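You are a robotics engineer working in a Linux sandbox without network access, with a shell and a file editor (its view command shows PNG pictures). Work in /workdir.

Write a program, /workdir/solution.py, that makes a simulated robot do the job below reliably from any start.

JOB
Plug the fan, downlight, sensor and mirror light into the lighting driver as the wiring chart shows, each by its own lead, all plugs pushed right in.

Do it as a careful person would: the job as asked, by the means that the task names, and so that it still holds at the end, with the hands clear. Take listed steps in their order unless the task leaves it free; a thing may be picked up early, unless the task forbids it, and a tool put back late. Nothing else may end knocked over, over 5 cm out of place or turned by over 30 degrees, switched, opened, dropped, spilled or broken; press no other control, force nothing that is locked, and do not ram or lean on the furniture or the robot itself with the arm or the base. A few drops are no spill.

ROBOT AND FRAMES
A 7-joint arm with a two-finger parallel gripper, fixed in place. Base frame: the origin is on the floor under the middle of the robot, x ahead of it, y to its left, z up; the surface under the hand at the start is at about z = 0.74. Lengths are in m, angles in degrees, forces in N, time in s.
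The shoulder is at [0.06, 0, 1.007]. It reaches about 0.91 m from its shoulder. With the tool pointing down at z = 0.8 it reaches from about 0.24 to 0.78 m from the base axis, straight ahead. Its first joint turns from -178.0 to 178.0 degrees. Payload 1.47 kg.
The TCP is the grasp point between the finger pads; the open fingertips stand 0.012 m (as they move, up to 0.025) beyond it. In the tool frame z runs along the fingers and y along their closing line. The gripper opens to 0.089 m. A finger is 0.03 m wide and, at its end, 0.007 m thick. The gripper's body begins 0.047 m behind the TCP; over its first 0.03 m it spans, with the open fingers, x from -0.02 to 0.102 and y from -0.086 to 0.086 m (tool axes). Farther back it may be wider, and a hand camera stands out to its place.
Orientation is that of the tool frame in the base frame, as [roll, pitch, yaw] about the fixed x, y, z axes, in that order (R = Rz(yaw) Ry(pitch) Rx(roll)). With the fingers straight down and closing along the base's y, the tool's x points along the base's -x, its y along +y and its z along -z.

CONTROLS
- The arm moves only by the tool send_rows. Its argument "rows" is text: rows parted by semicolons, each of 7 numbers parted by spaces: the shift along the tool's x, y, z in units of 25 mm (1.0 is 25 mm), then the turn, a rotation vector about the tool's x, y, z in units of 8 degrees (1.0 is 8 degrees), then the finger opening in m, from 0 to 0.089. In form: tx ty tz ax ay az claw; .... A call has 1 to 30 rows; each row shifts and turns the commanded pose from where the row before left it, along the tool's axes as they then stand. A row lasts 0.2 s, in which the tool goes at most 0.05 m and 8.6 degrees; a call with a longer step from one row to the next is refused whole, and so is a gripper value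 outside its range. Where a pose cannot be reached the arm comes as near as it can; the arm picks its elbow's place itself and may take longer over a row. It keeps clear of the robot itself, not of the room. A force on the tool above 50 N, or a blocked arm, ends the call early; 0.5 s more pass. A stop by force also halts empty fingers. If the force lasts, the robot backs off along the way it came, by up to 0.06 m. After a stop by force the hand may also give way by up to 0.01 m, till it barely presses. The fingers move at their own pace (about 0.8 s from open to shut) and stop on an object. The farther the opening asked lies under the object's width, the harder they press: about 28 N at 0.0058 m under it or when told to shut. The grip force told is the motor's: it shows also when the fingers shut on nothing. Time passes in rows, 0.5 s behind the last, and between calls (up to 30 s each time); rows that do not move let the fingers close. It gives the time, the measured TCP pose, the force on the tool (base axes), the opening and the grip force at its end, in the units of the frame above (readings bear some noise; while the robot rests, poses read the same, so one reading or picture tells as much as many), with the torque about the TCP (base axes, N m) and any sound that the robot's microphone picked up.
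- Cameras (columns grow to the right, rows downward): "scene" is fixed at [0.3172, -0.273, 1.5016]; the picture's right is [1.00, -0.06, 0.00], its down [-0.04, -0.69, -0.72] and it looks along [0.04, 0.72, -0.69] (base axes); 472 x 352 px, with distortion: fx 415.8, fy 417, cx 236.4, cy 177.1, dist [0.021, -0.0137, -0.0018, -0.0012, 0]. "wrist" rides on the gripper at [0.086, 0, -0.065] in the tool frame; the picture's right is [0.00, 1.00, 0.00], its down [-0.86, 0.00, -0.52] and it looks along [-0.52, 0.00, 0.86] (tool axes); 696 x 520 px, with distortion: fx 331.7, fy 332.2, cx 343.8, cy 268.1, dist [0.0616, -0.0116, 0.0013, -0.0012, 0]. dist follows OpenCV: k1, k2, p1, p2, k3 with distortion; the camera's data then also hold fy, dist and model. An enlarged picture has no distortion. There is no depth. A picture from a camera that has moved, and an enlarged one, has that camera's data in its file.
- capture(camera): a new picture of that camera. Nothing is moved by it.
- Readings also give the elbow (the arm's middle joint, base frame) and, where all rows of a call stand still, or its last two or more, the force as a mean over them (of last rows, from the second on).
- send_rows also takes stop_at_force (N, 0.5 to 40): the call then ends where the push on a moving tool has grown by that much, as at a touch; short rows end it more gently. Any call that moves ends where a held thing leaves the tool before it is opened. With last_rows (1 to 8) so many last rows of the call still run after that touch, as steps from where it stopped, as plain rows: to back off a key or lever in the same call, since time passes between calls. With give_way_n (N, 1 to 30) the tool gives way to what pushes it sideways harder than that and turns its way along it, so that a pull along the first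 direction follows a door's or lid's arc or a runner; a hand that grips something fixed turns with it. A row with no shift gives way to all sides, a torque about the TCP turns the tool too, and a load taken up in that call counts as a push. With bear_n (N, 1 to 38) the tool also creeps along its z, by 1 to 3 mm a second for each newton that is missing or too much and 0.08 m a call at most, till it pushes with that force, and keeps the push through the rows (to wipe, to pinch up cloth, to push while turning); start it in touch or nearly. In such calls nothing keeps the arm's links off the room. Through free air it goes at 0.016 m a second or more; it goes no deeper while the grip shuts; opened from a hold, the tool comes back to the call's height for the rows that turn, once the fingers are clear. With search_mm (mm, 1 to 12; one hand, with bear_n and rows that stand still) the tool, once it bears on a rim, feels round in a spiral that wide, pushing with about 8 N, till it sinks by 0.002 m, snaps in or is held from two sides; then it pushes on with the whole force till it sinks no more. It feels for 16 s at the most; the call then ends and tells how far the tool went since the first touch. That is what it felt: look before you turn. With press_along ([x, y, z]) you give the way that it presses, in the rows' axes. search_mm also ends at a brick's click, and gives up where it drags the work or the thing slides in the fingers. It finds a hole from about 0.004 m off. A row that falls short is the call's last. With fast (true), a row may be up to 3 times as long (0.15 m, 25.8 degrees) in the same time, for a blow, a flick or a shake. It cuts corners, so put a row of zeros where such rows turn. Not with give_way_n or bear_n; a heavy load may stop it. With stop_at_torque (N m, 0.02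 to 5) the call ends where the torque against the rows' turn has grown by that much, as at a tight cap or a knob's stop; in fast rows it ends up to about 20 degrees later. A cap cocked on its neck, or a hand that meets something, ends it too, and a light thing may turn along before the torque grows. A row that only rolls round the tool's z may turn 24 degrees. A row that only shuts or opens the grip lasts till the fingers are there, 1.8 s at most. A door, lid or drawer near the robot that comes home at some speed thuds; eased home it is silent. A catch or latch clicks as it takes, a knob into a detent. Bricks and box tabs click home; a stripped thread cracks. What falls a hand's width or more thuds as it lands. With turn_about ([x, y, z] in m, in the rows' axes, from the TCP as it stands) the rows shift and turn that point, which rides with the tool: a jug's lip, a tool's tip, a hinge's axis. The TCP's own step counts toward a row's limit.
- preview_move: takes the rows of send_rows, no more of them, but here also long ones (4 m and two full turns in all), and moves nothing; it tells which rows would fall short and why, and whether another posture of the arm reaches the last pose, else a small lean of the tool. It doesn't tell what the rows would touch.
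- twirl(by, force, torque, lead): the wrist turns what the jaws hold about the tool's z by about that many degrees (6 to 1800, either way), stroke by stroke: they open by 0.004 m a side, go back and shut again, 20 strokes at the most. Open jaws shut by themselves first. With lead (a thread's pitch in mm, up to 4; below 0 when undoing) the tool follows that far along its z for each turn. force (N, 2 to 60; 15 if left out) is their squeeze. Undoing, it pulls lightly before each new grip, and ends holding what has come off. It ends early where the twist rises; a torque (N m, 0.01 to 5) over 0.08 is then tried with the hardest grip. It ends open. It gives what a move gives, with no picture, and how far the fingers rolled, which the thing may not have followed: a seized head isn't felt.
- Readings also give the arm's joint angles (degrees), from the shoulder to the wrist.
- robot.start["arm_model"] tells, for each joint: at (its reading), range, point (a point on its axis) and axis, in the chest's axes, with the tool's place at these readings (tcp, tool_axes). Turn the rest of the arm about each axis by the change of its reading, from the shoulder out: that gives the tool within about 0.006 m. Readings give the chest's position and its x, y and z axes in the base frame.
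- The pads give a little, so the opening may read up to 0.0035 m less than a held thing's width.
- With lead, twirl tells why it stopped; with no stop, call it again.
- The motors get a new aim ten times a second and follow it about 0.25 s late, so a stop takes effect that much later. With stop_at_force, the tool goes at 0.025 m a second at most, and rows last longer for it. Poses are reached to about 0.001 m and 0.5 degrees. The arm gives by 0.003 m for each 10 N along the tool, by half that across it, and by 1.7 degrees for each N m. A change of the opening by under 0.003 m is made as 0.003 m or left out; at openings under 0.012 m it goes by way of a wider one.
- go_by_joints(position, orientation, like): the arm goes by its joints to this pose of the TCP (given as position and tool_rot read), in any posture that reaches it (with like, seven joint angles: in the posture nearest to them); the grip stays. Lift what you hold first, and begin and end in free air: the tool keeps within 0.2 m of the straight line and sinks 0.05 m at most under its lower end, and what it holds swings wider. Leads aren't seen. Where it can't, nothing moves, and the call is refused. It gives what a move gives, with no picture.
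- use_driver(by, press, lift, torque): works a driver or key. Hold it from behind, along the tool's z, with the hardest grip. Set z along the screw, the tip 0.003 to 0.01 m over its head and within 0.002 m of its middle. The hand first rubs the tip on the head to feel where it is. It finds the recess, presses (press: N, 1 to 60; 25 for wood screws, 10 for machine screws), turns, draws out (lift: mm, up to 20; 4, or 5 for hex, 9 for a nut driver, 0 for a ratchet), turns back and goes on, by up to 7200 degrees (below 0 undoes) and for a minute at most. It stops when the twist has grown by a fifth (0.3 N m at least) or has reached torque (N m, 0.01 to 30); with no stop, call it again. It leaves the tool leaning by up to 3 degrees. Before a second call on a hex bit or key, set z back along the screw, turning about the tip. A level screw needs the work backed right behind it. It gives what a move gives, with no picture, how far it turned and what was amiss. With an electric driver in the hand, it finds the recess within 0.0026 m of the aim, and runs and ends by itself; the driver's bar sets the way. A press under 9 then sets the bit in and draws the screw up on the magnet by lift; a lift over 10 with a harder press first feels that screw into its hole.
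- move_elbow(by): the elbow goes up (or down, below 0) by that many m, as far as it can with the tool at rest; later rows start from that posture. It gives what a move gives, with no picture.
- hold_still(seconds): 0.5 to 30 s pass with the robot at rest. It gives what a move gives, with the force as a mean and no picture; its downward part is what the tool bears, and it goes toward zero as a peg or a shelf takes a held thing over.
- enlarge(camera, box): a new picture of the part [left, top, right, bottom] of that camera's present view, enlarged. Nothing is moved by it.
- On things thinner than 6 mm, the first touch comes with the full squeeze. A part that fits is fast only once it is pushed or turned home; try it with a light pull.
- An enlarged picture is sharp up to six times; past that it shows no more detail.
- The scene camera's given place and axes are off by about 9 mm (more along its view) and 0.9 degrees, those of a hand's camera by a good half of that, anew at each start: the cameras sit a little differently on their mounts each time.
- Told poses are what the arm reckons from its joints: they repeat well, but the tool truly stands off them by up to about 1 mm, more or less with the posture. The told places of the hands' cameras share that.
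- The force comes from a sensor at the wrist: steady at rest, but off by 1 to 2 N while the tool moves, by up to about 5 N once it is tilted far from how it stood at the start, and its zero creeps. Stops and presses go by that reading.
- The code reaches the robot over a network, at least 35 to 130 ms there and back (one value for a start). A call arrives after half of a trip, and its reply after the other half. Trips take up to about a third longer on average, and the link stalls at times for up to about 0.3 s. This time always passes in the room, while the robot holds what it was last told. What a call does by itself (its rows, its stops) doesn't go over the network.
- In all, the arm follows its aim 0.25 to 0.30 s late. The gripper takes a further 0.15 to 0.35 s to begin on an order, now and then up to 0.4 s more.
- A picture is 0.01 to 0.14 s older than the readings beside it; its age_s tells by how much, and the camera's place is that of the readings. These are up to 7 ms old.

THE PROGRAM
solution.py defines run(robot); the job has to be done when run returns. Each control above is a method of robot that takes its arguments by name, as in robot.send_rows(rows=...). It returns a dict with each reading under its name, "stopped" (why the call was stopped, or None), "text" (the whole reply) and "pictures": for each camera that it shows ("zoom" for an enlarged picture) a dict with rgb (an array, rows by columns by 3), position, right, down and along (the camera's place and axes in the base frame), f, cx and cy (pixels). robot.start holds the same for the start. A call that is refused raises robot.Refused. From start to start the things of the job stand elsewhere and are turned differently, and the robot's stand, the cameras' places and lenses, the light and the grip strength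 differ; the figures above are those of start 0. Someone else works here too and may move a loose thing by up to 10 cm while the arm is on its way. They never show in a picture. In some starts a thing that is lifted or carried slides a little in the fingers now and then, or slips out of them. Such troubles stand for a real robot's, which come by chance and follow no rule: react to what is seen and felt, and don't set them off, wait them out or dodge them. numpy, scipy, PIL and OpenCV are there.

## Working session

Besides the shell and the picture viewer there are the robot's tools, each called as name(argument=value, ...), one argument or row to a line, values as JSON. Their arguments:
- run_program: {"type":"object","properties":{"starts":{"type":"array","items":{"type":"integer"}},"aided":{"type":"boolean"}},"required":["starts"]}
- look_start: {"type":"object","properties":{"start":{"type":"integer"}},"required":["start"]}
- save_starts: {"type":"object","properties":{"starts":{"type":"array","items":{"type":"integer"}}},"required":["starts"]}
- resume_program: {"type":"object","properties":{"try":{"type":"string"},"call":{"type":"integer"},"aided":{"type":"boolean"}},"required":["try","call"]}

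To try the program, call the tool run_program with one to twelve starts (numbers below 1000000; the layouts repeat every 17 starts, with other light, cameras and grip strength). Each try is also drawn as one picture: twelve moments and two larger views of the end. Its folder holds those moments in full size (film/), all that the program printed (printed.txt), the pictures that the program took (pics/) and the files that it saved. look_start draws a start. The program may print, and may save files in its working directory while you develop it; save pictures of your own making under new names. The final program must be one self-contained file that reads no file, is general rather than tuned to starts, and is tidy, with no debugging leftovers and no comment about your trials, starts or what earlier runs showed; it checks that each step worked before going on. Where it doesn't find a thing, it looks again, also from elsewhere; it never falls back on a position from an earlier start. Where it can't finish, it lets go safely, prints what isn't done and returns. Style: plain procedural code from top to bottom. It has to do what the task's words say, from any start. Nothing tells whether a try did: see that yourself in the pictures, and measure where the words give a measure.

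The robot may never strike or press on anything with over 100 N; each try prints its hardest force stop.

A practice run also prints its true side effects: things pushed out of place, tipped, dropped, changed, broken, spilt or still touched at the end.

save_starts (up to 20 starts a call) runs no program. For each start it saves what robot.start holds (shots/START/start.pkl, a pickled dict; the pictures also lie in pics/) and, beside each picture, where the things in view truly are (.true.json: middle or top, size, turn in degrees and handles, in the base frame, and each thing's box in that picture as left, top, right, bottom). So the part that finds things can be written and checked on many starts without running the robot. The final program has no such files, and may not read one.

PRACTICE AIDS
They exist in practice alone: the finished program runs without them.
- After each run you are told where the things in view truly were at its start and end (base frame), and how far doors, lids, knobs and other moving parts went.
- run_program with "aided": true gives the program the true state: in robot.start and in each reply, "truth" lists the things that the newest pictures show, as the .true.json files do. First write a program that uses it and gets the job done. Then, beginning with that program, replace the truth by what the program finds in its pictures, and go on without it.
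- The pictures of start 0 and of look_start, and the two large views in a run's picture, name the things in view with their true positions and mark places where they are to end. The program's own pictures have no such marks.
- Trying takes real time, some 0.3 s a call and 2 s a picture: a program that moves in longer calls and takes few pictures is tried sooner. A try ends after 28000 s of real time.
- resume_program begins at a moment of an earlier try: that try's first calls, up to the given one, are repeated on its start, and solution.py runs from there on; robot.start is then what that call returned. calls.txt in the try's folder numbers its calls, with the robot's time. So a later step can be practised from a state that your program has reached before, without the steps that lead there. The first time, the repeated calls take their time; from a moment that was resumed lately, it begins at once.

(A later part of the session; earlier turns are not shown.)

```bash
cd /workdir && cat src/50_leads.py
```

```text
# ---------------------------------------------------------------- the leads and their plugs

def plug_axes(angles):
    """A plug's axes, x toward its pin, from its heading, its pin's rise and its roll in degrees."""
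    return Rotation.from_euler("ZYX", [angles[0], -angles[1], angles[2]], degrees=True).as_matrix()


def table_map(job, views, points):
    """The marks of a flat grid of points, each from the view that sees it most nearly from above."""
    marks, nearest = np.full(points.shape[:2], HIDDEN, np.uint8), np.full(points.shape[:2], np.inf)
    for view in views:
        shown = colours_in(job, view).copy()
        for socket in job["sockets"]:
            if socket["plugged"]:
                corners = socket["at"] + np.array(list(itertools.product((0.0, -0.032), (-0.009, 0.009), (-0.009, 0.009))))
                cv2.fillConvexPoly(shown, cv2.convexHull(np.int32(project(view, corners))), DARK)
        seen = colours_at(job, view, points, shown)
        seen[(points[..., 0] > 0.002) & (np.abs(points[..., 1]) < DRIVER_TOP[1] / 2 + 0.01)] = HIDDEN
        distance = np.where(seen == HIDDEN, np.inf, np.linalg.norm(points - view["eye"], axis=-1))
        marks, nearest = np.where(distance < nearest, seen, marks), np.minimum(distance, nearest)
    return marks


def plugs_on_map(marks, points, colour):
    """The middles and headings (either way round) of the patches of that colour that are too wide for cable."""
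    step = np.linalg.norm(points[0, 1] - points[0, 0])
    own = np.uint8(marks == colour)
    crossed = cv2.morphologyEx(own, cv2.MORPH_CLOSE, disc(0.009 / step)) & (marks < DARK)
    count, patches = cv2.connectedComponents(cv2.morphologyEx(own | crossed, cv2.MORPH_OPEN, disc(0.011 / step)))
    plugs = []
    for k in range(1, count):
        patch = points[patches == k]
        middle = patch.mean(0)
        if (own[patches == k]).sum() * step ** 2 > 0.00017:
            plugs.append((len(patch), middle, bearing(np.linalg.svd(patch - middle, full_matrices=False)[2][0])))
    return [plug[1:] for plug in sorted(plugs, key=lambda plug: -plug[0])]


def outline(view, at, angles):
    """Points evenly spread along the outline of a plug's body, as the camera sees it."""
    axes, sight = plug_axes(angles), unit(at - view["eye"])
    first = unit(np.cross(sight, axes[:, 0] + 0.01 * axes[:, 1]))
    turn = np.linspace(0, 2 * np.pi, 97)[:, None] + 0.01
    normals = np.cos(turn) * first + np.sin(turn) * np.cross(sight, first)
    for _ in range(2):
        rim = at + np.tanh(40 * normals @ axes) * (PLUG_HALF - PLUG_ROUNDING) @ axes.T + PLUG_ROUNDING * normals
        seen = unit(rim - view["eye"])
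        normals = unit(normals - seen * (normals * seen).sum(-1, keepdims=True))
    pixels = project(view, rim)
    along = np.concatenate([[0], np.cumsum(np.linalg.norm(np.diff(pixels, axis=0), axis=1))])
    even = np.linspace(0, along[-1], 60, endpoint=False)
    return np.stack([np.interp(even, along, pixels[:, k]) for k in (0, 1)], -1)


def edge_distances(job, view, colour, at):
    """For each pixel, how far it lies outside that colour's edge, in mm at the plug."""
    marks = colours_in(job, view)
    scale = 1000 * np.linalg.norm(at - view["eye"]) / view["focus"][0]
    own = cv2.morphologyEx(np.uint8(marks == colour), cv2.MORPH_CLOSE, disc(2.0 / scale))
    own = cv2.morphologyEx(own, cv2.MORPH_OPEN, disc(4.5 / scale))
    outside, inside = (cv2.distanceTransform(mask, cv2.DIST_L2, cv2.DIST_MASK_PRECISE) for mask in (1 - own, own))
    return cv2.GaussianBlur(np.minimum(outside, 1000) - inside + own - 0.5, (0, 0), 0.7) * scale


def fit_plug(job, views, colour, at, angles):
    """Fit a plug's body to that colour's edges in the views. Its "fit" is the share of its outline that lies on them."""
    edges = [edge_distances(job, view, colour, at) for view in views]

    def misses(x):
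        return np.concatenate([ndimage.map_coordinates(edge, outline(view, x[:3], x[3:]).T[::-1], order=1, mode="nearest")
                               for view, edge in zip(views, edges)])

    x = np.concatenate([at, angles])
    for tolerance in (2.0, 0.4):
        x = least_squares(lambda x: np.append(misses(x), x[4:] / 60), x, x_scale=[0.001] * 3 + [3.0] * 3,
                          loss="cauchy", f_scale=tolerance, max_nfev=25).x
    return {"colour": colour, "at": x[:3], "angles": x[3:], "fit": np.mean(np.abs(misses(x)) < 1.0)}


def turn_pin_ahead(job, views, plug):
    """Turn the plug's angles round if its black boot and its cable lie ahead of it."""
    axes, votes = plug_axes(plug["angles"]), 0.0
    for side in (1, -1):
        boot, cable = (plug["at"] + grid([side * start, -0.002, 0], [side * 0.001, 0, 0], [0, 0.001, 0], 7, 5) @ axes.T
                       for start in (0.017, 0.028))
        for view in views:
            votes += side * (np.mean(colours_at(job, view, boot) == DARK) + np.mean(colours_at(job, view, cable) == plug["colour"]))
    if votes > 0:
        plug["angles"] = np.array([plug["angles"][0] + 180, -plug["angles"][1], -plug["angles"][2]])
    plug["angles"][0] = wrap(plug["angles"][0])


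def lead_points(job, views, middle, reach):
    """The leads near there, at the heights on which the views agree, as rows of x, y, z and colour."""
    step = 0.0015
    across = np.arange(-reach, reach, step)
    points = np.stack(np.meshgrid(middle[0] + across, middle[1] + across, np.arange(-0.0085, 0.07, step)), -1)
    seen = np.stack([colours_at(job, view, points) for view in views])
    found = []
    for colour in HUES:
        agreed = ((seen == colour) | (seen == HIDDEN)).all(0) & ((seen == colour).sum(0) >= 2) & (points[..., 0] < 0)
        support = ndimage.gaussian_filter(agreed.astype(np.float32), (1.7, 1.7, 1.3))
        best = points[agreed & (support == support.max(2, keepdims=True)) & (support > 0.06)]
        found.append(np.column_stack([best, np.full(len(best), colour)]))
    return np.concatenate(found)


def seat(socket):
    """Where the middle of a plug's body is when it is right in."""
    return socket["at"] - [PLUG_HALF[0], 0, 0]


def look_over_table(job):
    """Map the table in front of the boxes, and see whether the plugs that were put in are still right in."""
    stops = np.array([0.24, 0.0, -0.24]) * (1 if tool_pose(job)[0][1] > 0 else -1)
    unwind(job, np.array([-0.14, stops[0] * 0.6, 0.3]))
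    views = [look_at(job, np.array([-0.19, y, 0.0]), np.array([-0.2, y, 0.38])) for y in stops]
    for socket in job["sockets"]:
        nose = grid(socket["at"] + [-0.0045, -0.002, PLUG_HALF[2]], [-0.001, 0, 0], [0, 0.002, 0], 2, 3)
        marks = np.array([colours_at(job, view, nose) for view in views])
        if socket["plugged"] and np.sum(marks < DARK) < np.sum((marks == DARK) | (marks == BARE)):
            socket["plugged"], socket["doubted"] = False, True
            say("doubted", socket["at"] * 1000)
    points = grid([0.04, 0.55, PLUG_HALF[2]], [0, -0.001, 0], [-0.001, 0, 0], 1100, 345)
    job["map"] = table_map(job, views, points), points
    say("map", sum(e["kind"] == "map" for e in LOG), "t", round(job["reading"]["time_s"]), "in", sum(s["plugged"] for s in job["sockets"]))
    note(job, "map", views=[v["told"] for v in views], marks=job["map"][0])


def mapped_points(job):
    """The leads on the map, as rows of x, y, z and colour."""
    marks, points = (part[::2, ::2] for part in job["map"])
    return np.column_stack([points[marks < DARK], marks[marks < DARK]])


def look_closely(job, spot):
    """Three views of a spot, the last from nearly straight above, and the same three enlarged."""
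    side = 0.1 if tool_pose(job)[0][1] > spot[1] else -0.1
    eyes = ([spot[0] - 0.11, spot[1] + side, 0.19], [spot[0] - 0.11, spot[1] - side, 0.19], [min(spot[0], -0.05), spot[1], 0.23])
    views, enlarged, above = [], [], np.array([np.clip(spot[0], -0.16, -0.12), spot[1], SWING_HEIGHT])
    unwind(job, above)
    for eye in eyes:
        views.append(look_at(job, spot, np.array(eye)))
        enlarged.append(close_up(job, views[-1], spot, 0.08))
    unwind(job, above)
    return views, enlarged


def pins_and_boots(job, view, spot):
    """Points on both ends of the plugs that lie beside the spot, as rows of x, y, z and DARK."""
    points = grid(spot + [0.08, 0.08, 0], [0, -0.001, 0], [-0.001, 0, 0], 160, 160)
    marks, found = table_map(job, [view], points), [np.zeros((0, 3))]
    for colour in HUES:
        for middle, heading in plugs_on_map(marks, points, colour):
            for ahead in (level(heading), -level(heading)) if np.linalg.norm(middle - spot) > 0.009 else ():
                aside = 0.002 * np.cross(ahead, [0, 0, 1])
                found.append(grid(middle + 0.016 * ahead - aside + [0, 0, 0.003], 0.0015 * ahead, aside, 7, 3).reshape(-1, 3))
    return np.pad(np.concatenate(found), ((0, 0), (0, 1)), constant_values=DARK)


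def measure_plug(job, views, enlarged, colour, spot):
    """The pose of that colour's plug at the spot; None if there is none or it can't be made out."""
    points = grid(spot + [0.04, 0.04, 0], [0, -0.001, 0], [-0.001, 0, 0], 80, 80)
    patches = plugs_on_map(table_map(job, views[-1:], points), points, colour)
    if not patches:
        return None
    middle, heading = min(patches, key=lambda patch: np.linalg.norm(patch[0] - spot))
    for rise, aside, swing in ((0, 0, 0), (0.01, 0, 0), (0, 0, 90), (0.022, 0, 0), (0, 0.008, 0), (0, -0.008, 0)):
        plug = fit_plug(job, enlarged, colour, middle + [0, 0, rise] + aside * level(heading + 90), [heading + swing, 0, 0])
        if plug["fit"] > 0.6:
            turn_pin_ahead(job, views, plug)
            if plug["at"][2] < PLUG_HALF[2] + 0.0013 and abs(plug["angles"][1]) < 6:
                plug["at"][2], plug["angles"][1] = PLUG_HALF[2], 0.0
            return plug
    return None


def along_cable(points, source):
    """How far along their lead the points are from the one next to the source."""
    tree = cKDTree(points[:, :2])
    return dijkstra(tree.sparse_distance_matrix(tree, 0.015), indices=tree.query(source[:2])[1])


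def cable_holds(points, colour, source):
    """Places on that colour's cable, in order from the source on, each with the lead points that aren't part of it."""
    own = np.flatnonzero(points[:, 3] == colour)
    if len(own) < 10:
        return
    cable = points[own, :3]
    distances = along_cable(cable, source)
    for distance in np.arange(0.012, 0.3, 0.006):
        near = np.abs(distances - distance) < 0.008
        if near.sum() < 8:
            continue
        near &= np.linalg.norm(cable - cable[np.abs(distances - distance).argmin()], axis=1) < 0.014
        middle = np.median(cable[near], 0)
        back = unit((distances[near].mean() - distances[near]) @ (cable[near] - middle) * [1, 1, 0])
        if near.sum() >= 8 and np.abs(np.cross(cable[near] - middle, back)[:, 2]).max() < 0.005:
            itself = own[(np.abs(distances - distance) < 0.03) & (np.abs(np.cross(cable - middle, back)[:, 2]) < 0.008)]
            yield {"at": middle, "angles": np.array([bearing(back), 0, 0]), "distance": distance}, np.delete(points, itself, 0)[:, :3]
```

```bash
cd /workdir && cat src/60_grasp.py src/70_act.py
```

```text
# ---------------------------------------------------------------- choosing a grip

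def fixed_points(job, middle):
    """Points near there on the row of boxes, on the fans, domes and tubes that stand on them, and on the plugs that are in."""
    plain = [(0.0, z) for z in np.arange(0, 0.071, 0.005)] + [(x, 0.071) for x in np.arange(0, 0.1, 0.005)]
    tall = ([(x, 0.080) for x in np.arange(0.008, 0.03, 0.005)] + [(0.032, z) for z in np.arange(0.08, 0.118, 0.005)]
            + [(x, 0.117) for x in np.arange(0.032, 0.1, 0.005)])
    boxes = [(x, y, z) for y in np.arange(middle[1] - 0.13, middle[1] + 0.13, 0.005)
             for x, z in plain + (tall if abs(y) > DRIVER_TOP[1] / 2 + 0.03 else [])]
    plugs = [socket["at"] + [-out, y * half, z * half] for socket in job["sockets"] if socket["plugged"]
             for out, half in zip(np.arange(0.005, 0.06, 0.005), [PLUG_HALF[1]] * 6 + [CABLE_WIDTH] * 2 + [CABLE_WIDTH / 2] * 3)
             for y, z in itertools.product((-1, 1), repeat=2)]
    return np.array(boxes + plugs)


def hand_gaps(position, angles, opening, points):
    """How far each point is from the hand, which is taken as solid between its fingers; below 0 inside it."""
    local = (points - position) @ tool_axes(*angles)
    x, y, up = local[:, 0], np.abs(local[:, 1]) - opening / 2, FINGERTIP - local[:, 2]
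    gaps = np.full(len(points), np.inf)
    for above, front, back, side in HAND:
        outside = np.stack([np.maximum(front - x, x - back), y - side, above - up])
        gaps = np.minimum(gaps, np.linalg.norm(np.maximum(outside, 0), axis=0) + np.minimum(outside.max(0), 0))
    return gaps


def clear_way(job, start, end, opening=AJAR):
    """Whether the hand keeps off what is fixed on a straight move from one pose to another."""
    return all(hand_gaps(position, angles, opening, fixed_points(job, position)).min() > 0.001
               for position, angles in zip(np.linspace(start[0], end[0], 9)[1:], np.linspace(start[1], end[1], 9)[1:]))


def wrist_strain(job, position, angles):
    """By how many degrees the last joint would be past its end if the elbow didn't give way."""
    return max(0.0, abs(angles[0] - azimuth(job, position) + 180.0) - 175.0)


def grip_choices(leans, rolls, backs, openings, floors):
    """All grips with these leans and rolls of the hand, shifts toward the cable, openings and fingertip heights.

    The turn is the hand's heading less the plug's: at -180 the camera is on the pin's side."""
    return [{"turn": turn, "lean": lean, "roll": roll, "back": back, "opening": opening, "floor": floor,
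             "cost": abs(lean) / 12 + abs(roll) / 8 + (turn == -180) + abs(back - backs[0]) * 100 + (openings[0] - opening) * 100}
            for turn, lean, roll, back, opening, floor in itertools.product((0, -180, -360), leans, rolls, backs, openings, floors)]


def place_grip(thing, grip):
    """The grip's TCP and angles on a thing, and how far the fingertips then pass the thing's middle."""
    flip = -1 if grip["turn"] == -180 else 1
    angles = np.array([thing["angles"][0] + grip["turn"], flip * grip["lean"], flip * grip["roll"]], float)
    axes = tool_axes(*angles)
    droop = FINGER_WIDTH / 2 * abs(axes[2, 0]) + (grip["opening"] / 2 + FINGER_END) * abs(axes[2, 1])
    beyond = min(0.006, (thing["at"][2] - grip["floor"] - droop) / -axes[2, 2])
    position = thing["at"] - plug_axes(thing["angles"])[:, 0] * grip["back"] + axes[:, 2] * (beyond - FINGERTIP)
    return {**grip, "position": position, "angles": angles, "beyond": beyond}


def clear_grips(job, thing, obstacles, choices, least_beyond):
    """Those of the grips on a thing that keep the hand off what is fixed and off the other leads, the best first.

    Grips that are like one that has been tried at this place come later."""
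    fixed, grips = fixed_points(job, thing["at"]), []
    obstacles = obstacles[np.linalg.norm(obstacles[:, :2] - thing["at"][:2], axis=1) < 0.07]
    for grip in (place_grip(thing, choice) for choice in choices):
        pose = grip["position"], grip["angles"]
        if grip["beyond"] < least_beyond or wrist_strain(job, *pose) > MOST_STRAIN:
            continue
        raised = obstacles[obstacles[:, 2] > grip["floor"] - 0.0005]
        weights = np.where(raised[:, 2] > grip["floor"] + 0.018, 0.3, 1.0)
        touch = weights @ np.clip(0.0025 - hand_gaps(*pose, grip["opening"], raised), 0, 0.006) / 0.03
        if touch < 1 and hand_gaps(*pose, grip["opening"], fixed).min() > 0.002:
            grip["touch"] = touch
            grip["cost"] += 3 * touch + 200 * max(0.0, 0.005 - grip["beyond"]) + wrist_strain(job, *pose) / 30
            grip["cost"] += 4 * sum(np.exp(-(np.linalg.norm(pose[0] - tried) / 0.005) ** 2) for tried in job["grips"])
            grips.append(grip)
    return sorted(grips, key=lambda grip: grip["cost"])


def other_than(plug, points):
    """The lead points that aren't the plug's own body or the start of its own cable."""
    local = (points[:, :3] - plug["at"]) @ plug_axes([*plug["angles"][:2], 0])
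    own = (points[:, 3] == plug["colour"]) & (np.abs(local[:, 0] + 0.012) < 0.033) & (np.abs(local[:, 1]) < 0.0115)
    return points[~own, :3]


def hover(grip):
    return grip["position"] - 0.075 * tool_axes(*grip["angles"])[:, 2], grip["angles"]


def can_carry(job, grip, position, angles):
    """Whether the arm can get into a grip, and from there over to a pose."""
    return within_reach(job, [hover(grip), (grip["position"], grip["angles"]), hover(grip),
                              (position + [-0.03, 0, 0.045], angles), (position, angles)])


def seated_pose(plug, grip, socket, roll):
    """The TCP and angles at which the held plug is right in the socket, rolled by that much about its pin."""
    aim = Rotation.from_euler("x", roll, degrees=True).as_matrix() @ plug_axes([*plug["angles"][:2], grip["roll"]]).T
    heading, roll, pitch = Rotation.from_matrix(aim @ tool_axes(*grip["angles"]) @ FINGERS_DOWN).as_euler("ZXY", degrees=True)
    return seat(socket) + aim @ (grip["position"] - plug["at"]), np.array([grip["turn"] + wrap(heading - grip["turn"]), -pitch, roll])


def grip_for_plugging(job, plug, points, socket):
    """A grip in which the plug can be picked up and pushed into the socket; None if there is none."""
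    choices = grip_choices((0, 10, 20), (0, 8, -8, 15, -15), (0.007, 0.003, 0.012, 0.017), (AJAR, 0.02), (0.001, 0.0048))
    fixed, plans, postures = fixed_points(job, socket["at"]), [], set()
    for grip in clear_grips(job, plug, other_than(plug, points), choices, 0.0005):
        for roll in (0,) if socket["is_port"] else (0, 15, -15):
            posture, seated = (grip["turn"], grip["lean"], grip["roll"], roll), seated_pose(plug, grip, socket, roll)
            strain = wrist_strain(job, *seated)
            if posture not in postures and strain < MOST_STRAIN and hand_gaps(*seated, AJAR, fixed).min() > 0.002:
                postures.add(posture)
                plans.append((grip["cost"] + abs(roll) / 10 + strain / 30, {**grip, "socket_roll": roll}, seated))
    for _, grip, seated in sorted(plans, key=lambda plan: plan[0])[:30]:
        if can_carry(job, grip, seated[0] + [0.008, 0, 0], seated[1]):
            return grip
    return None


def crowding(job, colour, spot, places):
    """How bad each place is for the plug that now lies at the spot: near other leads, the boxes or the edge, or too far off."""
    points = mapped_points(job)
    own = np.flatnonzero(points[:, 3] == colour)
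    others = np.delete(points, own[along_cable(points[own], spot) < 0.16], 0) if len(own) else points
    room = cKDTree(others[:, :2]).query(places[:, :2])[0]
    way = np.linalg.norm((places - spot)[:, :2], axis=1)
    costs = 0.15 * way + np.maximum(0.04 - way, 0) - np.minimum(room, 0.04) + 0.5 * np.maximum(np.abs(places[:, 0] + 0.145) - 0.035, 0)
    for socket in job["wiring"][colour]:
        costs += socket["plugged"] * np.maximum(np.linalg.norm(places - socket["at"], axis=1) - 0.65 * LEAD_LENGTH, 0)
    return costs


def around(point, distances):
    """Places on level rings round a point."""
    return np.array([point + distance * level(heading) for distance in distances for heading in range(0, 360, 20)])


def laying_pose(thing, grip, place, turn):
    """The TCP and angles that lay the held thing down at a place, turned by that much."""
    swing = Rotation.from_euler("z", turn, degrees=True).as_matrix()
    return place + swing @ (grip["position"] - thing["at"]), grip["angles"] + [turn, 0, 0]


def where_to_lay(job, plug, grip):
    """The pose in which to lay a gripped plug down in the open, if possible turned toward the boxes."""
    places = around(np.array([*plug["at"][:2], PLUG_HALF[2]]), (0.03, 0.06, 0.09, 0.12, 0.15))
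    costs = crowding(job, plug["colour"], plug["at"], places)
    toward_boxes = -float(np.clip(plug["angles"][0], -45, 45))
    for k, turn in itertools.product(np.argsort(costs)[:10], (toward_boxes, 0.0)):
        position, angles = laying_pose(plug, grip, places[k], turn)
        if clear_way(job, (position + [0, 0, 0.05], angles), (position, angles)) and can_carry(job, grip, position, angles):
            return position, angles
    return None


def where_to_drag(job, colour, spot, hold, grip):
    """The pose to which to take a hold on the cable so that the plug at the spot follows it into the open.

    A plug near the hold goes along as if the cable were stiff; a far one only trails behind."""
    ends, turns = zip(*itertools.product(around(hold["at"], (0.04, 0.07, 0.1, 0.14)), (0.0, 40.0, -40.0)))
    ends, turns, reach = np.array(ends), np.array(turns), np.linalg.norm(spot - hold["at"])
    stiff = ends + Rotation.from_euler("z", turns[:, None], degrees=True).apply(spot - hold["at"])
    trailing = ends + unit(spot - ends) * np.minimum(reach, np.linalg.norm(spot - ends, axis=1, keepdims=True))
    share = 0.8 * np.exp(-(hold["distance"] / 0.14) ** 2)
    costs = crowding(job, colour, spot, share * stiff + (1 - share) * trailing) + np.abs(turns) * 0.0001
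    costs += (ends[:, 0] > -0.05) | (ends[:, 0] < TABLE_FRONT + 0.02)
    points = mapped_points(job)
    cable = np.append(points[points[:, 3] == colour, :3], [hold["at"]], 0)
    for socket in job["wiring"][colour]:
        if socket["plugged"]:
            length = min(along_cable(cable, socket["at"])[-1], LEAD_LENGTH - hold["distance"])
            slack = max(0.9 * length, np.linalg.norm(hold["at"] + hold["lift"] - socket["at"]))
            costs += np.linalg.norm(ends + hold["lift"] - socket["at"], axis=1) > slack
    for k in np.argsort(costs)[:min(20, np.sum(costs < 0.5))]:
        position, angles = laying_pose(hold, grip, ends[k], turns[k])
        if (clear_way(job, (grip["position"] + hold["lift"], grip["angles"]), (position + hold["lift"], angles))
                and clear_way(job, (position + hold["lift"], angles), (position, angles)) and can_carry(job, grip, position, angles)):
            return position, angles
    return None


# ---------------------------------------------------------------- handling the plugs

def rise(job):
    """Go straight up, if the tool is too low to travel."""
    position = tool_pose(job)[0]
    if position[2] < TRAVEL_HEIGHT:
        move(job, [position[0], position[1], TRAVEL_HEIGHT])


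def let_go(job, opening=AJAR):
    """Open the fingers and draw them back along their own length."""
    set_claw(job, opening)
    position, angles = tool_pose(job)
    move(job, position - 0.05 * tool_axes(*angles)[:, 2], step=0.01, stop_at_force=SNAG_FORCE)
    rise(job)
    job["claw"] = AJAR


def reach_for(job, grip):
    """Bring the hand over a grip."""
    position, angles = hover(grip)
    job["claw"] = grip["opening"]
    return move(job, [position[0], position[1], TRAVEL_HEIGHT], angles) and move(job, position, angles)


def close_on(job, grip, least, most):
    """Lower the hand gently into a grip and shut it. Unless it then holds something of that width, it lets go again."""
    job["grips"].append(grip["position"])
    move(job, grip["position"] - 0.04 * tool_axes(*grip["angles"])[:, 2], grip["angles"], step=0.02)
    move(job, grip["position"], grip["angles"], step=0.004, stop_at_force=TOUCH_FORCE)
    short = np.linalg.norm(tool_pose(job)[0] - grip["position"])
    held = short < np.clip(grip["beyond"] + 0.001, 0.002, 0.0055) and least < set_claw(job, 0.0) < most
    say("   grip", held, "short", round(short * 1000, 1), "width", job["reading"]["grip_width"])
    if not held:
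        let_go(job, grip["opening"])
    return held


def still_there(job, plug):
    """Whether the hand camera shows the plug where it was measured."""
    view = look(job)
    marks = colours_at(job, view, plug["at"] + grid([-0.011, -0.004, 0], [0.002, 0, 0], [0, 0.002, 0], 12, 5) @ plug_axes(plug["angles"]).T)
    note(job, "hover", views=[view["told"]], plug=plug, share=np.mean(marks == plug["colour"]))
    return np.sum(marks == plug["colour"]) >= 3 * np.sum(marks == BARE)


def pick_up(job, plug, grip):
    """Grip the plug, provided that it still lies where it was measured."""
    if reach_for(job, grip) and still_there(job, plug) and close_on(job, grip, 0.012, 0.0175):
        grip["position"], grip["angles"] = tool_pose(job)
        return True
    say("   not picked")
    rise(job)
    return False


def haul(job, position, angles=None):
    """Move with a lead in the hand, stopping if it catches or slips out."""
    return move(job, position, angles, step=0.02, stop_at_force=SNAG_FORCE)


def carry(job, position, angles):
    """Take the held plug up, over and down to a pose."""
    start = tool_pose(job)[0]
    return (haul(job, [start[0], start[1], CARRY_HEIGHT])
            and haul(job, [min(start[0], -0.06), start[1], CARRY_HEIGHT])
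            and haul(job, [min(position[0], -0.06), position[1], CARRY_HEIGHT], angles)
            and haul(job, position, angles))


def lay_down(job, height):
    """Lower what the hand holds till it touches or the TCP is at that height, and let go."""
    position, angles = tool_pose(job)
    for x in np.arange(position[0], position[0] - 0.1, -0.02):
        if job["reading"]["grip_width"] > 0.001 and clear_way(job, ([x, *position[1:]], angles), ([x, position[1], height], angles)):
            haul(job, [x, *position[1:]])
            move(job, [*tool_pose(job)[0][:2], height], step=0.004, stop_at_force=TOUCH_FORCE)
            break
    let_go(job)


def press(job, force, rows, **options):
    """Bear on the socket with that force."""
    ahead = [float(part) for part in tool_axes(*tool_pose(job)[1])[0]]
    send(job, [[0, 0, 0, 0, 0, 0, job["claw"]]] * rows, bear_n=force, press_along=ahead, **options)


def push_home(job, position, angles):
    """Push the held plug into its socket, feeling for the hole if need be. Tells whether it snapped in."""
    job["heard"] = ""
    move(job, position + [0.004, 0, 0], angles, step=0.001, stop_at_force=5)
    for search in (0, 4, 7):
        if "snap" in job["heard"] and search or job["reading"]["grip_width"] < 0.01:
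            break
        if search:
            say("   search", search, (tool_pose(job)[0] - position) * 1000)
            press(job, 20, 3, search_mm=search)
        press(job, PUSH_FORCE + search, 8)
        press(job, 1, 6)
    off = tool_pose(job)[0] - position
    say("   pushed", off * 1000, job["heard"])
    return "snap" in job["heard"] and "pop" not in job["heard"] and np.linalg.norm(off[1:]) < 0.012


def plug_in(job, sighting):
    """Pick the plug up and put it into its socket; if it won't go in, lay it down again. Tells whether it tried."""
    plug, socket = sighting["plug"], sighting["socket"]
    grip = plug and grip_for_plugging(job, plug, sighting["near"], socket)
    if not grip:
        return False
    say("   plug in", grip_text(grip))
    if not pick_up(job, plug, grip):
        return True
    position, angles = seated_pose(plug, grip, socket, grip["socket_roll"])
    table_level = grip["position"][2] - plug["at"][2] + PLUG_HALF[2]
    if (plug["at"] + plug_axes(plug["angles"])[:, 0] * (PLUG_HALF[0] + PIN_LENGTH))[0] > -0.002:
        haul(job, grip["position"] - level(plug["angles"][0]) * 0.015)
    if carry(job, position - [0.03, 0, 0], angles) and haul(job, position - [0.018, 0, 0], angles):
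        note(job, "hand", views=[look(job, box=[250, 270, 440, 470])["told"]], plug=plug, grip=dict(grip), pose=tool_pose(job))
        if push_home(job, position, angles):
            socket["plugged"] = True
            let_go(job)
            return True
        move(job, tool_pose(job)[0] - [0.03, 0, 0], step=0.003, stop_at_force=25)
        laying = where_to_lay(job, {**plug, "angles": np.zeros(3), "at": seat(socket)}, {**grip, "position": position, "angles": angles})
        if laying is not None:
            carry(job, laying[0] + [0, 0, 0.02], laying[1])
    lay_down(job, table_level)
    return True


def shift_plug(job, sighting):
    """Take a plug that can't be gripped well, by any part of its body, and lay it in the open. Tells whether it tried."""
    plug, postures = sighting["plug"], {}
    choices = grip_choices((0, 15, -15), (0, 10, -10, 20, -20, 28, -28), (0.004, -0.005, 0.013, -0.014, 0.021, -0.022),
                           (AJAR, 0.019), (0.001, 0.0048))
    for grip in clear_grips(job, plug, other_than(plug, sighting["near"]), choices, -0.002) if plug else ():
        postures.setdefault((grip["turn"], grip["lean"], grip["roll"]), grip)
    for grip in list(postures.values())[:6]:
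        laying = can_carry(job, grip, *hover(grip)) and where_to_lay(job, plug, grip)
        if laying:
            say("   shift", grip_text(grip), "to", laying[0] * 1000, laying[1][0])
            if pick_up(job, plug, grip):
                slid = grip["position"] - level(plug["angles"][0]) * np.sign(grip["back"]) * 0.035 + [0, 0, 0.003]
                if abs(grip["back"]) > 0.01 and clear_way(job, (grip["position"], grip["angles"]), (slid, grip["angles"])):
                    haul(job, slid)
                carry(job, laying[0] + [0, 0, 0.02], laying[1])
                lay_down(job, laying[0][2])
            return True
    return False


def first_hold(job, points, colour, source, skip):
    """The first place on the cable, past that distance from the source, where it can be gripped, and the grips for it."""
    choices = grip_choices((0, 10, -10), (0,), (0.0,), (0.02, 0.015), (-0.002,))
    for hold, obstacles in cable_holds(points, colour, source):
        if hold["distance"] >= skip and hold["at"][0] > TABLE_FRONT + 0.005:
            grips = clear_grips(job, hold, obstacles, choices, 0.0005)
            if grips and grips[0]["cost"] < 4:
                return hold, grips
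    return None, []


def drag_plug(job, sighting):
    """Take the cable next to a plug and drag the plug into the open. Tells whether it tried."""
    colour, spot = sighting["colour"], sighting["spot"]
    rough, _ = first_hold(job, mapped_points(job) - [0, 0, 0.004, 0], colour, spot, 0.04 + 0.025 * (sighting["tried"] % 4))
    if rough is None:
        say("   no rough hold")
        return False
    views, _ = look_closely(job, rough["at"])
    points = np.concatenate([lead_points(job, views, rough["at"], 0.06), pins_and_boots(job, views[-1], rough["at"])])
    hold, grips = first_hold(job, points, colour, rough["at"] + level(rough["angles"][0]) * 0.02, 0.012)
    note(job, "cable", views=[v["told"] for v in views], at=rough["at"], colour=colour, plug=None, points=points)
    if hold is None:
        say("   no hold", rough["at"] * 1000)
        return False
    hold["distance"] += rough["distance"] - 0.02
    hold["lift"] = np.array([0, 0, np.clip(0.7 * hold["distance"], 0.04, 0.1)])
    for grip in grips[:6]:
        laying = can_carry(job, grip, *hover(grip)) and where_to_drag(job, colour, spot, hold, grip)
        if laying:
            say("   drag", hold["at"] * 1000, round(hold["distance"], 3), "to", laying[0] * 1000, laying[1][0] - grip["angles"][0])
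            if reach_for(job, grip) and close_on(job, grip, 0.001, 0.006):
                if haul(job, grip["position"] + hold["lift"]):
                    haul(job, laying[0] + hold["lift"], laying[1])
                lay_down(job, laying[0][2] - hold["at"][2] + CABLE_WIDTH)
            rise(job)
            return True
    say("   no drag", hold["at"] * 1000, len(grips))
    return False
```

```bash
cd /workdir && cat src/80_plan.py src/90_run.py dev/common.py dev/build.sh
```

```text
# ---------------------------------------------------------------- what to do next

def empty_sockets(job, colour):
    return [socket for socket in job["wiring"][colour] if not socket["plugged"]]


def loose_plugs(job, colour):
    """Where the map shows that lead's loose plugs, the one farthest from the boxes first."""
    spots = [middle for middle, _ in plugs_on_map(*job["map"], colour) if middle[0] > TABLE_FRONT - 0.005]
    return sorted(spots[:len(empty_sockets(job, colour))], key=lambda spot: spot[0])


def hidden_ends(job, colour, spots):
    """Where a plug that the map doesn't show may be: at the cable's far end, at the table's edge or at the boxes."""
    points = mapped_points(job)
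    cable = points[(points[:, 3] == colour) & (points[:, 0] > TABLE_FRONT), :3]
    known = spots + [seat(socket) for socket in job["wiring"][colour] if socket["plugged"]]
    if len(known) > 1 or not len(cable):
        return []
    distances = along_cable(cable, (known or cable)[0])
    far = cable[np.linalg.norm(cable - (known or cable)[0], axis=1) > 0.07]
    ends = [cable[np.where(np.isfinite(distances), distances, 0).argmax()]]
    return ends + ([far[far[:, 0].argmin()], far[far[:, 0].argmax()]] if len(far) else [])


def hindrance(job, colour):
    """How much this lead, once it is plugged in, would lie over the other leads' loose plugs."""
    left, right = (socket["at"][:2] for socket in job["wiring"][colour])
    bend = (left + right) / 2 - [np.sqrt(max(LEAD_LENGTH ** 2 - np.sum((left - right) ** 2), 0)) / 2, 0]
    course = np.concatenate([np.linspace(end, bend, 40) for end in (left, right)])
    spots = [spot for other in job["wiring"] if other != colour for spot in loose_plugs(job, other)]
    return sum(np.exp(-(np.linalg.norm(course - spot[:2], axis=1).min() / 0.035) ** 2 + spot[0] / 0.12) for spot in spots)


def next_lead(job):
    """The lead to work on: one that is half done, else the least hindering; leads that keep failing wait their turn."""
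    colours = [colour for colour in job["wiring"] if empty_sockets(job, colour)]
    return min(colours, default=None,
               key=lambda colour: (job["steps"][colour] // 7, len(empty_sockets(job, colour)), hindrance(job, colour)))


def socket_for(job, colour, spot, spots, middle):
    """The socket for the plug at the spot, chosen so that the lead's two legs won't cross."""
    sockets = sorted(empty_sockets(job, colour), key=lambda socket: -socket["at"][1])
    others = [other for other in spots if other is not spot]
    if len(sockets) == 2 and others:
        return sockets[int(np.cross(others[0] - spot, middle - spot)[2] > 0)]
    return min(sockets, key=lambda socket: np.linalg.norm(socket["at"] - spot))


def sight_plug(job, colour, spot, spots):
    """Look closely at a spot: gives the plug there, if it is made out, the leads round it and the socket that it is for."""
    points = mapped_points(job)
    middle = np.append(points[points[:, 3] == colour, :3], [spot], 0).mean(0)
    views, enlarged = look_closely(job, spot)
    plug = measure_plug(job, views, enlarged, colour, spot)
    near = np.concatenate([lead_points(job, views, spot, 0.06), pins_and_boots(job, views[-1], plug["at"] * [1, 1, 0] + [0, 0, PLUG_HALF[2]] if plug else spot)])
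    if plug:
        outward = bearing(plug["at"] - middle)
        plug["angles"][0] = outward + wrap(plug["angles"][0] - outward)
    note(job, "close", views=[v["told"] for v in views], enlarged=[v["told"] for v in enlarged], at=spot, colour=colour, plug=plug, points=near)
    say(" ", NAMES[colour], spot[:2] * 1000, plug and (plug["at"] * 1000).round().tolist(), plug and plug["angles"].round().tolist(), "->", round(socket_for(job, colour, spot, spots, middle)["at"][1], 3))
    return {"colour": colour, "spot": spot, "plug": plug, "near": near, "socket": socket_for(job, colour, spot, spots, middle)}


def check_plug(job, colour, socket):
    """Look closely at a plug that seemed to have come out; if it sticks out of its socket, put it in again."""
    sighting = sight_plug(job, colour, seat(socket), [])
    socket["doubted"] = False
    if sighting["plug"]:
        socket["plugged"] = np.linalg.norm(sighting["plug"]["at"] - seat(socket)) < 0.003
        if not socket["plugged"]:
            plug_in(job, sighting)


def work_on(job, colour):
    """Do one thing for a lead: plug in one of its plugs, or else bring one to where it can be gripped.

    Each way of going about it comes later the more often it has been tried at that spot."""
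    job["steps"][colour] += 1
    for socket in empty_sockets(job, colour):
        if socket["doubted"]:
            return check_plug(job, colour, socket)
    spots = loose_plugs(job, colour)
    ends, options, sightings = hidden_ends(job, colour, spots), [], {}
    for k, spot in enumerate(spots + ends):
        for act, delay in ((plug_in, 0.0), (shift_plug, 1.2), (drag_plug, 1.5)):
            tried = sum(earlier is act and np.linalg.norm(spot - place) < 0.015 for earlier, place in job["tries"])
            options.append((tried + delay + 0.05 * k + 0.3 * (k >= len(spots)), k, spot, act, tried))
    for _, k, spot, act, tried in sorted(options, key=lambda option: option[0]):
        if k not in sightings:
            sightings[k] = sight_plug(job, colour, spot, spots)
        if act(job, {**sightings[k], "tried": tried}):
            job["tries"].append((act, spot))
            return
    say("   nothing to do")
    job["tries"].extend((drag_plug, spot) for spot in spots + ends)
    job["steps"][colour] += 3
def run(robot):
    picture = robot.start["pictures"]["wrist"]
    tool = Rotation.from_euler("xyz", robot.start["tool_rot"], degrees=True).as_matrix()
    job = {"robot": robot, "reading": robot.start, "heard": "", "claw": AJAR, "frame": BASE_FRAME, "mount": np.zeros(6),
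           "eye": np.subtract(picture["position"], robot.start["position"]) @ tool, "sockets": [],
           "steps": dict.fromkeys(NAMES, 0), "tries": [], "grips": []}
    if not survey(job):
        print("Not done: the driver and the eight sockets weren't found, so nothing is plugged in.")
        return
    job["wiring"] = read_chart(job)
    if job["wiring"] is None:
        print("Not done: the wiring chart couldn't be read, so nothing is plugged in.")
        return
    look_over_table(job)
    for _ in range(MOST_STEPS):
        colour = next_lead(job)
        if colour is None:
            print("All eight plugs are in, as the chart shows.")
            return
        work_on(job, colour)
        look_over_table(job)
    for colour in job["wiring"]:
        for socket in empty_sockets(job, colour):
            print(f"Not done: the {NAMES[colour]} lead isn't plugged into {'the driver' if socket['is_port'] else 'its fitting'}.")
import pickle, time, traceback
LOG=[]; TXT=open('log.txt','w')
np.set_printoptions(precision=3,suppress=True,linewidth=200)
def note(job,kind,**k):
    e=dict(kind=kind,frame=job['frame'],mount=job['mount'],table_colour=job.get('table_colour'),plugged=[s['at'] for s in job['sockets'] if s.get('plugged')],time=job['reading']['time_s'],**k)
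    for key in ('views','enlarged'):
        if key in e: e[key]=[{**p,'rgb':cv2.imencode('.png',np.asarray(p['rgb']))[1]} for p in e[key]]
    if kind=='map': e['state']={q:job[q] for q in ('frame','mount','eye','sockets','wiring','table_colour')}; e['state']=pickle.dumps(e['state'])
    LOG.append(e)
def say(*a): print(*[np.round(x,1) if isinstance(x,np.ndarray) else round(float(x),4) if isinstance(x,float) else x for x in a],file=TXT,flush=True)
def say_move(job,position,angles,options):
    p,a=tool_pose(job); r=job['reading']
    if options.get('stop_at_force') in (4,5): return
    loose=position[2]>0.12
    if r['stopped'] or np.linalg.norm(p-position)>(0.04 if loose else 0.004) or np.abs(a-angles).max()>(15 if loose else 3):
        I=lambda v:np.rint(v).astype(int).tolist()
        say('   MOVE',I(np.array(position)*1000),I(angles),'got',I(p*1000),I(a),'F',I(r['contact_force']),r['grip_width'],'J',I(r['joint angles']),str(r['stopped'])[:50],r.get('heard',''))
def grip_text(g): return ' '.join(f"{q[:2]}={g[q]*(1000 if q in ('back','opening','beyond','floor') else 1):.3g}" for q in ('turn','lean','roll','back','opening','floor','socket_roll','beyond','touch') if q in g)
real_run=run
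def run(robot):
    t=time.time()
    try: real_run(robot)
    except Exception: say(traceback.format_exc()); print(traceback.format_exc()[-300:])
    finally: pickle.dump(LOG,open('log.pkl','wb')); say('real',round(time.time()-t),'maps',sum(e['kind']=='map' for e in LOG))
#!/bin/bash
cd /workdir; python3 - "$@" <<'PY'
import glob,sys
parts=[open(f).read().strip('\n') for f in sorted(glob.glob('src/*.py'))+sys.argv[1:]]
open('solution.py','w').write('\n\n\n'.join(parts)+'\n')
PY
python3 -m py_compile solution.py
```

View /workdir/view/top.png

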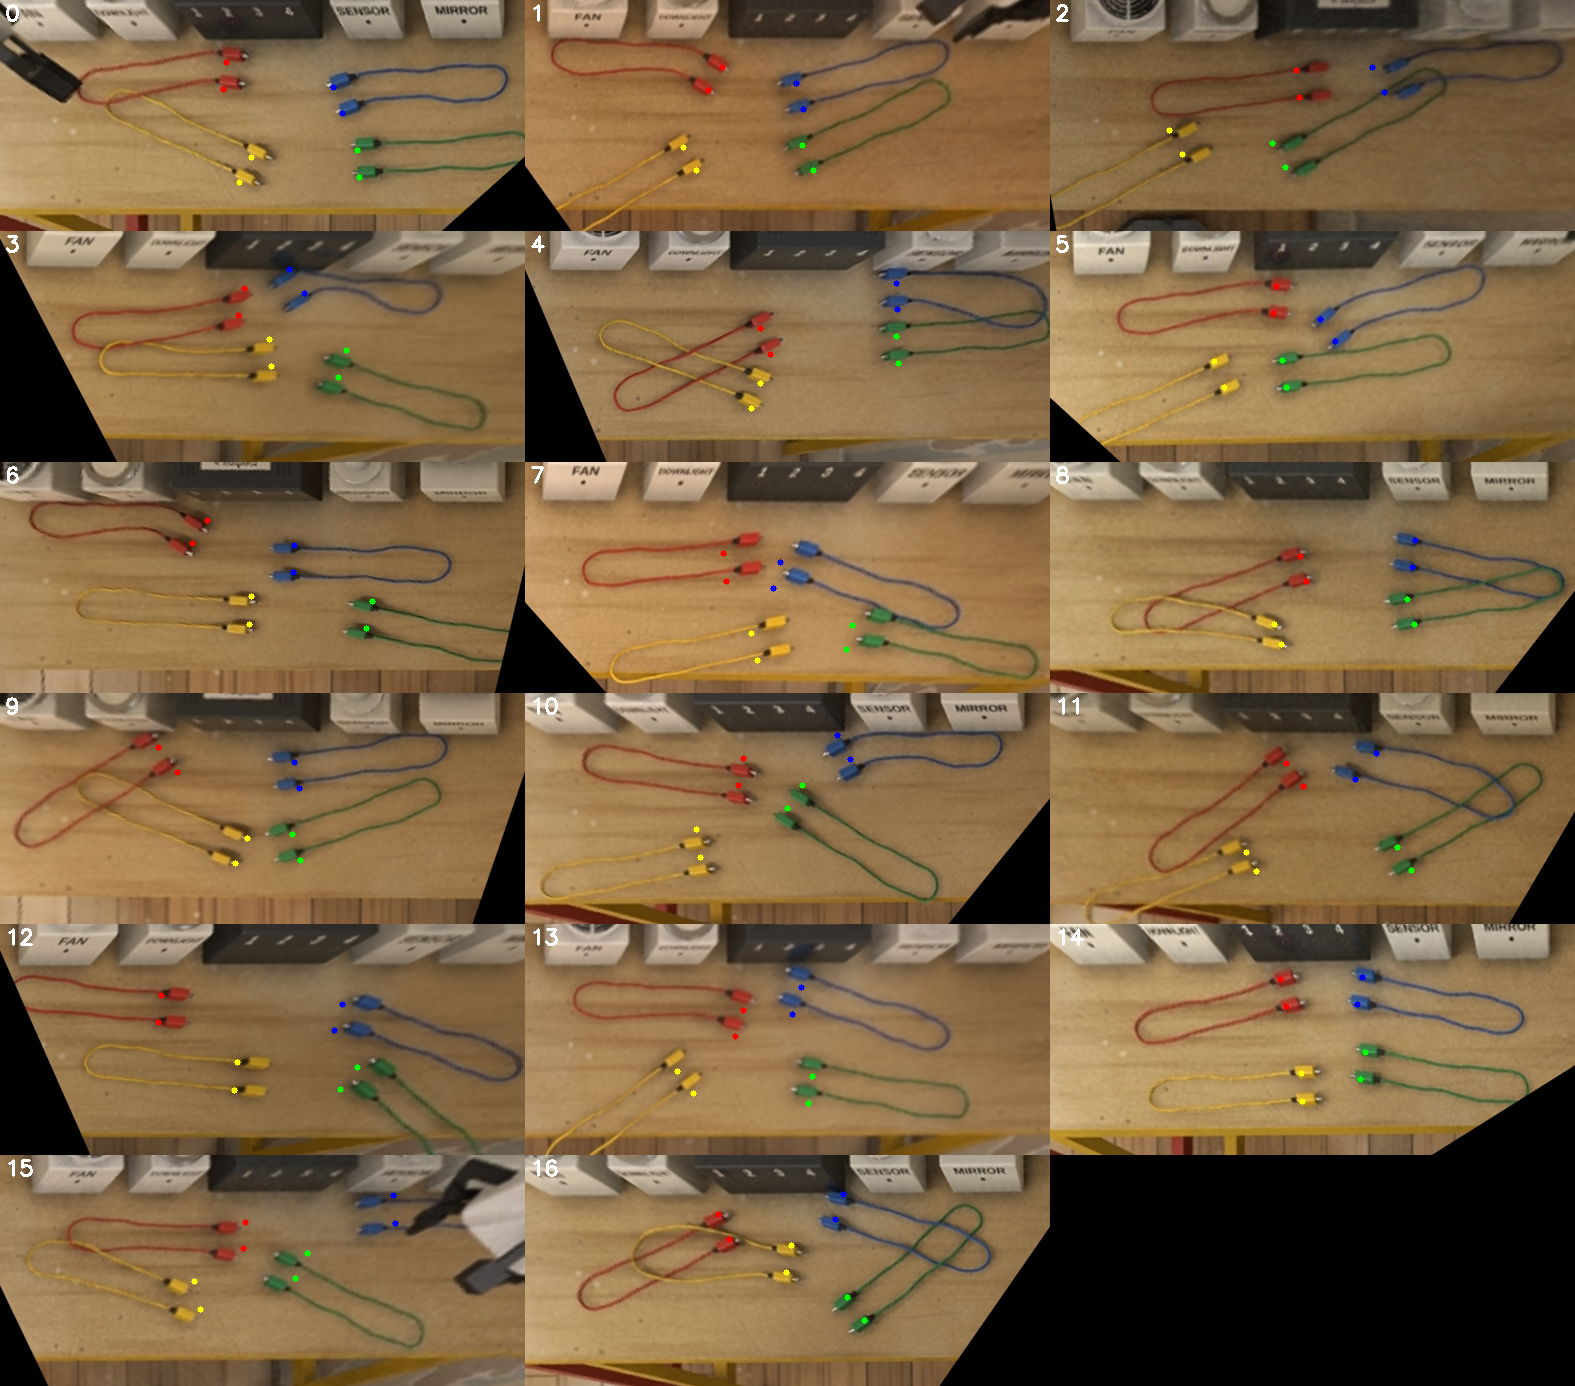

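```bash
cd /workdir && ls; ls dev; ls runs | tail -30; cat dev/maps.py; cat dev/lib.py; cat dev/steps.py; cat dev/x_slide.py
```

```text
__pycache__
dev
pics
runs
shots
solution.py
src
src_014
start0
view
J.pkl
ba0.py
build.sh
col0.py
common.py
geo.py
head.py
lib.py
maps.py
plug0.py
run_collect.py
run_naive.py
run_r1.py
run_reach.py
run_survey.py
steps.py
t_bright.py
t_chart.py
t_close.py
t_close2.py
t_cross.py
t_driver.py
t_hand.py
t_hover.py
t_layouts.py
x5.pkl
x_slide.py
009_start4
010_start12
010_start5
010_start7
010_start8
011_start8
012_start8
013_start8
014_start12
014_start16
014_start4
014_start5
014_start7
014_start8
015_start10
015_start14
015_start16
015_start3
016_start0
016_start1
016_start10
016_start11
016_start15
016_start16
016_start2
016_start3
016_start4
016_start6
016_start8
016_start9
exec(open('dev/lib.py').read())
import os
def mosaic(e,step=0.002):
    pts=grid([0.05,0.5,0.007],[0,-step,0],[-step,0,0],int(1.0/step),int(0.36/step))
    out=np.zeros(pts.shape,np.uint8); best=np.full(pts.shape[:2],np.inf)
    job=dict(table_colour=e['table_colour'])
    for p in e['views']:
        v=as_view(p,e['frame'],e['mount']); im,ins=sample(v,cv2.GaussianBlur(v['rgb'],(0,0),0.6),pts)
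        d=np.where(colours_at(job,v,pts,np.zeros(v['rgb'].shape[:2],np.uint8))==HIDDEN,np.inf,np.linalg.norm(pts-v['eye'],axis=-1))
        out[d<best]=im[d<best]; best=np.minimum(best,d)
    return out
if __name__=='__main__':
    ims=[]
    for d in sys.argv[1:]:
        L=[e for e in load(d) if e['kind']=='map']
        for k,e in enumerate(L):
            im=mosaic(e); cv2.putText(im,f"{d.split('start')[-1]}:{k} t={e['time']:.0f}",(3,175),0,0.45,(255,255,255),1); ims.append(im)
        while len(ims)%3: ims.append(ims[0]*0)
    save('view/a.png',tile(ims,3))
import sys, glob, pickle, time, json
sys.path.insert(0,'/workdir/dev')
from geo import save, tile
for _f in sorted(glob.glob('/workdir/src/*.py')): exec(compile(open(_f).read(),_f,'exec'))
np.set_printoptions(precision=4,suppress=True,linewidth=200)
def small(im,f): return cv2.resize(im,None,fx=f,fy=f,interpolation=cv2.INTER_AREA)
def say(*a): pass
def note(*a,**k): pass
def say_move(*a): pass
def load(d):
    L=pickle.load(open(d+'/log.pkl','rb'))
    for e in L:
        for key in ('views','enlarged'):
            for p in e.get(key,[]):
                if p['rgb'].ndim<3: p['rgb']=cv2.imdecode(p['rgb'],1)
    return L
import sys,re
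for d in sys.argv[1:]:
    print('==',d); out=[]
    for l in open(d+'/log.txt'):
        l=re.sub(r'\s+',' ',l.strip()); l=re.sub(r'\.0(?=[,\]])','',l); l=l.replace('[ ','[').replace('. ',' ').replace('.]',']').replace(', ',' ')
        if l.startswith('map'): out.append('#'+l.split()[1]+'('+l.split()[-1]+')'); continue
        if not out: continue
        if l.startswith('pushed') and l.endswith('snap'): l='SNAP'
        if l.startswith('grip True'): l='G'
        l=re.sub(r' (le=0|ro=0|ba=7|op=24|fl=1|so=0|be=6|to=0)(?= |$)','',l)
        l=re.sub(r'(\d)\.\d+(?=[ \]])',r'\1',l) if not re.match('grip|MOVE|red|blue|green|yellow|drag',l) else l
        l=re.sub(r'^(red|blue|green|yellow) \[(\S+)\.\d* (\S+)\.\d*\] \[',r'\1 [',l)
        l=re.sub(r'stopped in row \d+: ','',l)
        out[-1]+=' | '+l[:150]
    print('\n'.join(out))
def real_run(robot):
    picture = robot.start["pictures"]["wrist"]
    tool = Rotation.from_euler("xyz", robot.start["tool_rot"], degrees=True).as_matrix()
    job = {"robot": robot, "reading": robot.start, "heard": "", "claw": AJAR, "frame": BASE_FRAME, "mount": np.zeros(6),
           "eye": np.subtract(picture["position"], robot.start["position"]) @ tool, "sockets": [], "steps": dict.fromkeys(NAMES, 0), "tries": [], "grips": []}
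    survey(job); job["wiring"] = read_chart(job); look_over_table(job)
    for colour in (BLUE,RED):
        spots=loose_plugs(job,colour)
        s=sight_plug(job,colour,spots[-1],spots)
        say(slide_plug(job,s))
        look_over_table(job)
```

```bash
cd /workdir && python3 dev/maps.py runs/016_start2 && python3 dev/steps.py runs/016_start2 | cut -c1-330
```

```text
== runs/016_start2
#0(0) | blue [-80 -138 7] [115 0 0] -> 0.18 | plug in tu=-180 le=20 op=20 be=0 to=0.809 | G | SNAP
#1(1) | blue [-0 -126 7] [42 0 0] -> 0.069 | drag [-173 24.5 9.5] 0.298 to [-103 145.7 28.5] 0.0 | G | doubted [-0 180 36 ]
#2(0) | green [-227.2 55 ] [-227 55 7] [132 0 -2] -> -0.069 | plug in tu=-360 | G | SNAP
#3(1) | green [-173 50 7] [107 0 -2] -> -0.325 | plug in tu=-360 | G | SNAP
#4(2) | blue [-15.1 180 ] None None -> 0.18
#5(2) | MOVE [-49 342 149] [0 -12 0] got [-128 428 142] [0 8 0] F [-1 0 0] 0.024 J [105 66 -4 29 -3 80 -121] None | blue [-122 342 9] [41 -1 18] -> 0.18 | plug in tu=0 | G | SNAP
#6(3) | blue [-69 -12.1] [-71 -12 11] [-76 -23 34] -> 0.069 | plug in tu=0 ro=-8 ba=17 op=20 fl=4 be=3 to=0.0625 | grip False short 1.2 width 0.0 | not picked
#7(3) | blue [-72 -18 10] [-74 -24 34] -> 0.069 | plug in tu=0 ro=-8 ba=12 op=20 fl=4 be=3 to=0.0583 | grip False short 0.4 width 0.0 | not picked
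#8(3) | blue [-76 -20 10] [-82 -23 3] -> 0.069 | shift tu=0 ba=21 fl=4 be=5 to=0 to [-137 -47 35] -37.2132 | grip False short 1.0 width 0.0 | not picked
#9(3) | red [-92 -7 7] [-92 0 2] -> -0.023 | red [-43 2 7] [-83 0 1] -> 0.325 | plug in tu=0 ro=15 be=1.12 | G | SNAP
#10(4) | red [-91 25 7] [-84 0 2] -> -0.023 | shift tu=0 ro=10 ba=-5 fl=4 be=-1 to=0 to [-146 39 32] -38.6866 | G
#11(4) | red [-146 44.4] [-146 44 7] [-57 0 1] -> -0.023 | plug in tu=0 | G | SNAP
#12(5) | yellow [-182 184 7] [-66 0 1] -> -0.18 | plug in tu=0 le=10 ro=8 ba=17 op=20 be=1 to=0.552 | G | search 4 [-3 -0 -1] | search 7 [-0 -0 -6] | SNAP
#13(6) | yellow [-124 186 7] [18 0 1] -> 0.023 | plug in tu=0 ba=3 to=0.119 | G | SNAP
#14(7) | blue [-3 -120 7] [-87 0 2] -> 0.069 | no rough hold | nothing to do
#15(7) | blue [-4 -120 7] [-87 0 2] -> 0.069 | no rough hold | nothing to do
#16(7) | blue [-3 -120 7] [-88 0 1] -> 0.069 | no rough hold | nothing to do
#17(7) | blue [-3 -120 7] [-88 0 2] -> 0.069 | no rough hold | nothing to do
#18(7) | blue [-3 -120 7] [-88 0 2] -> 0.069 | no rough hold | nothing to do
#19(7) | blue [-3 -120 7] [-88 0 2] -> 0.069 | no rough hold | nothing to do
#20(7) | real 1020 maps 21
```

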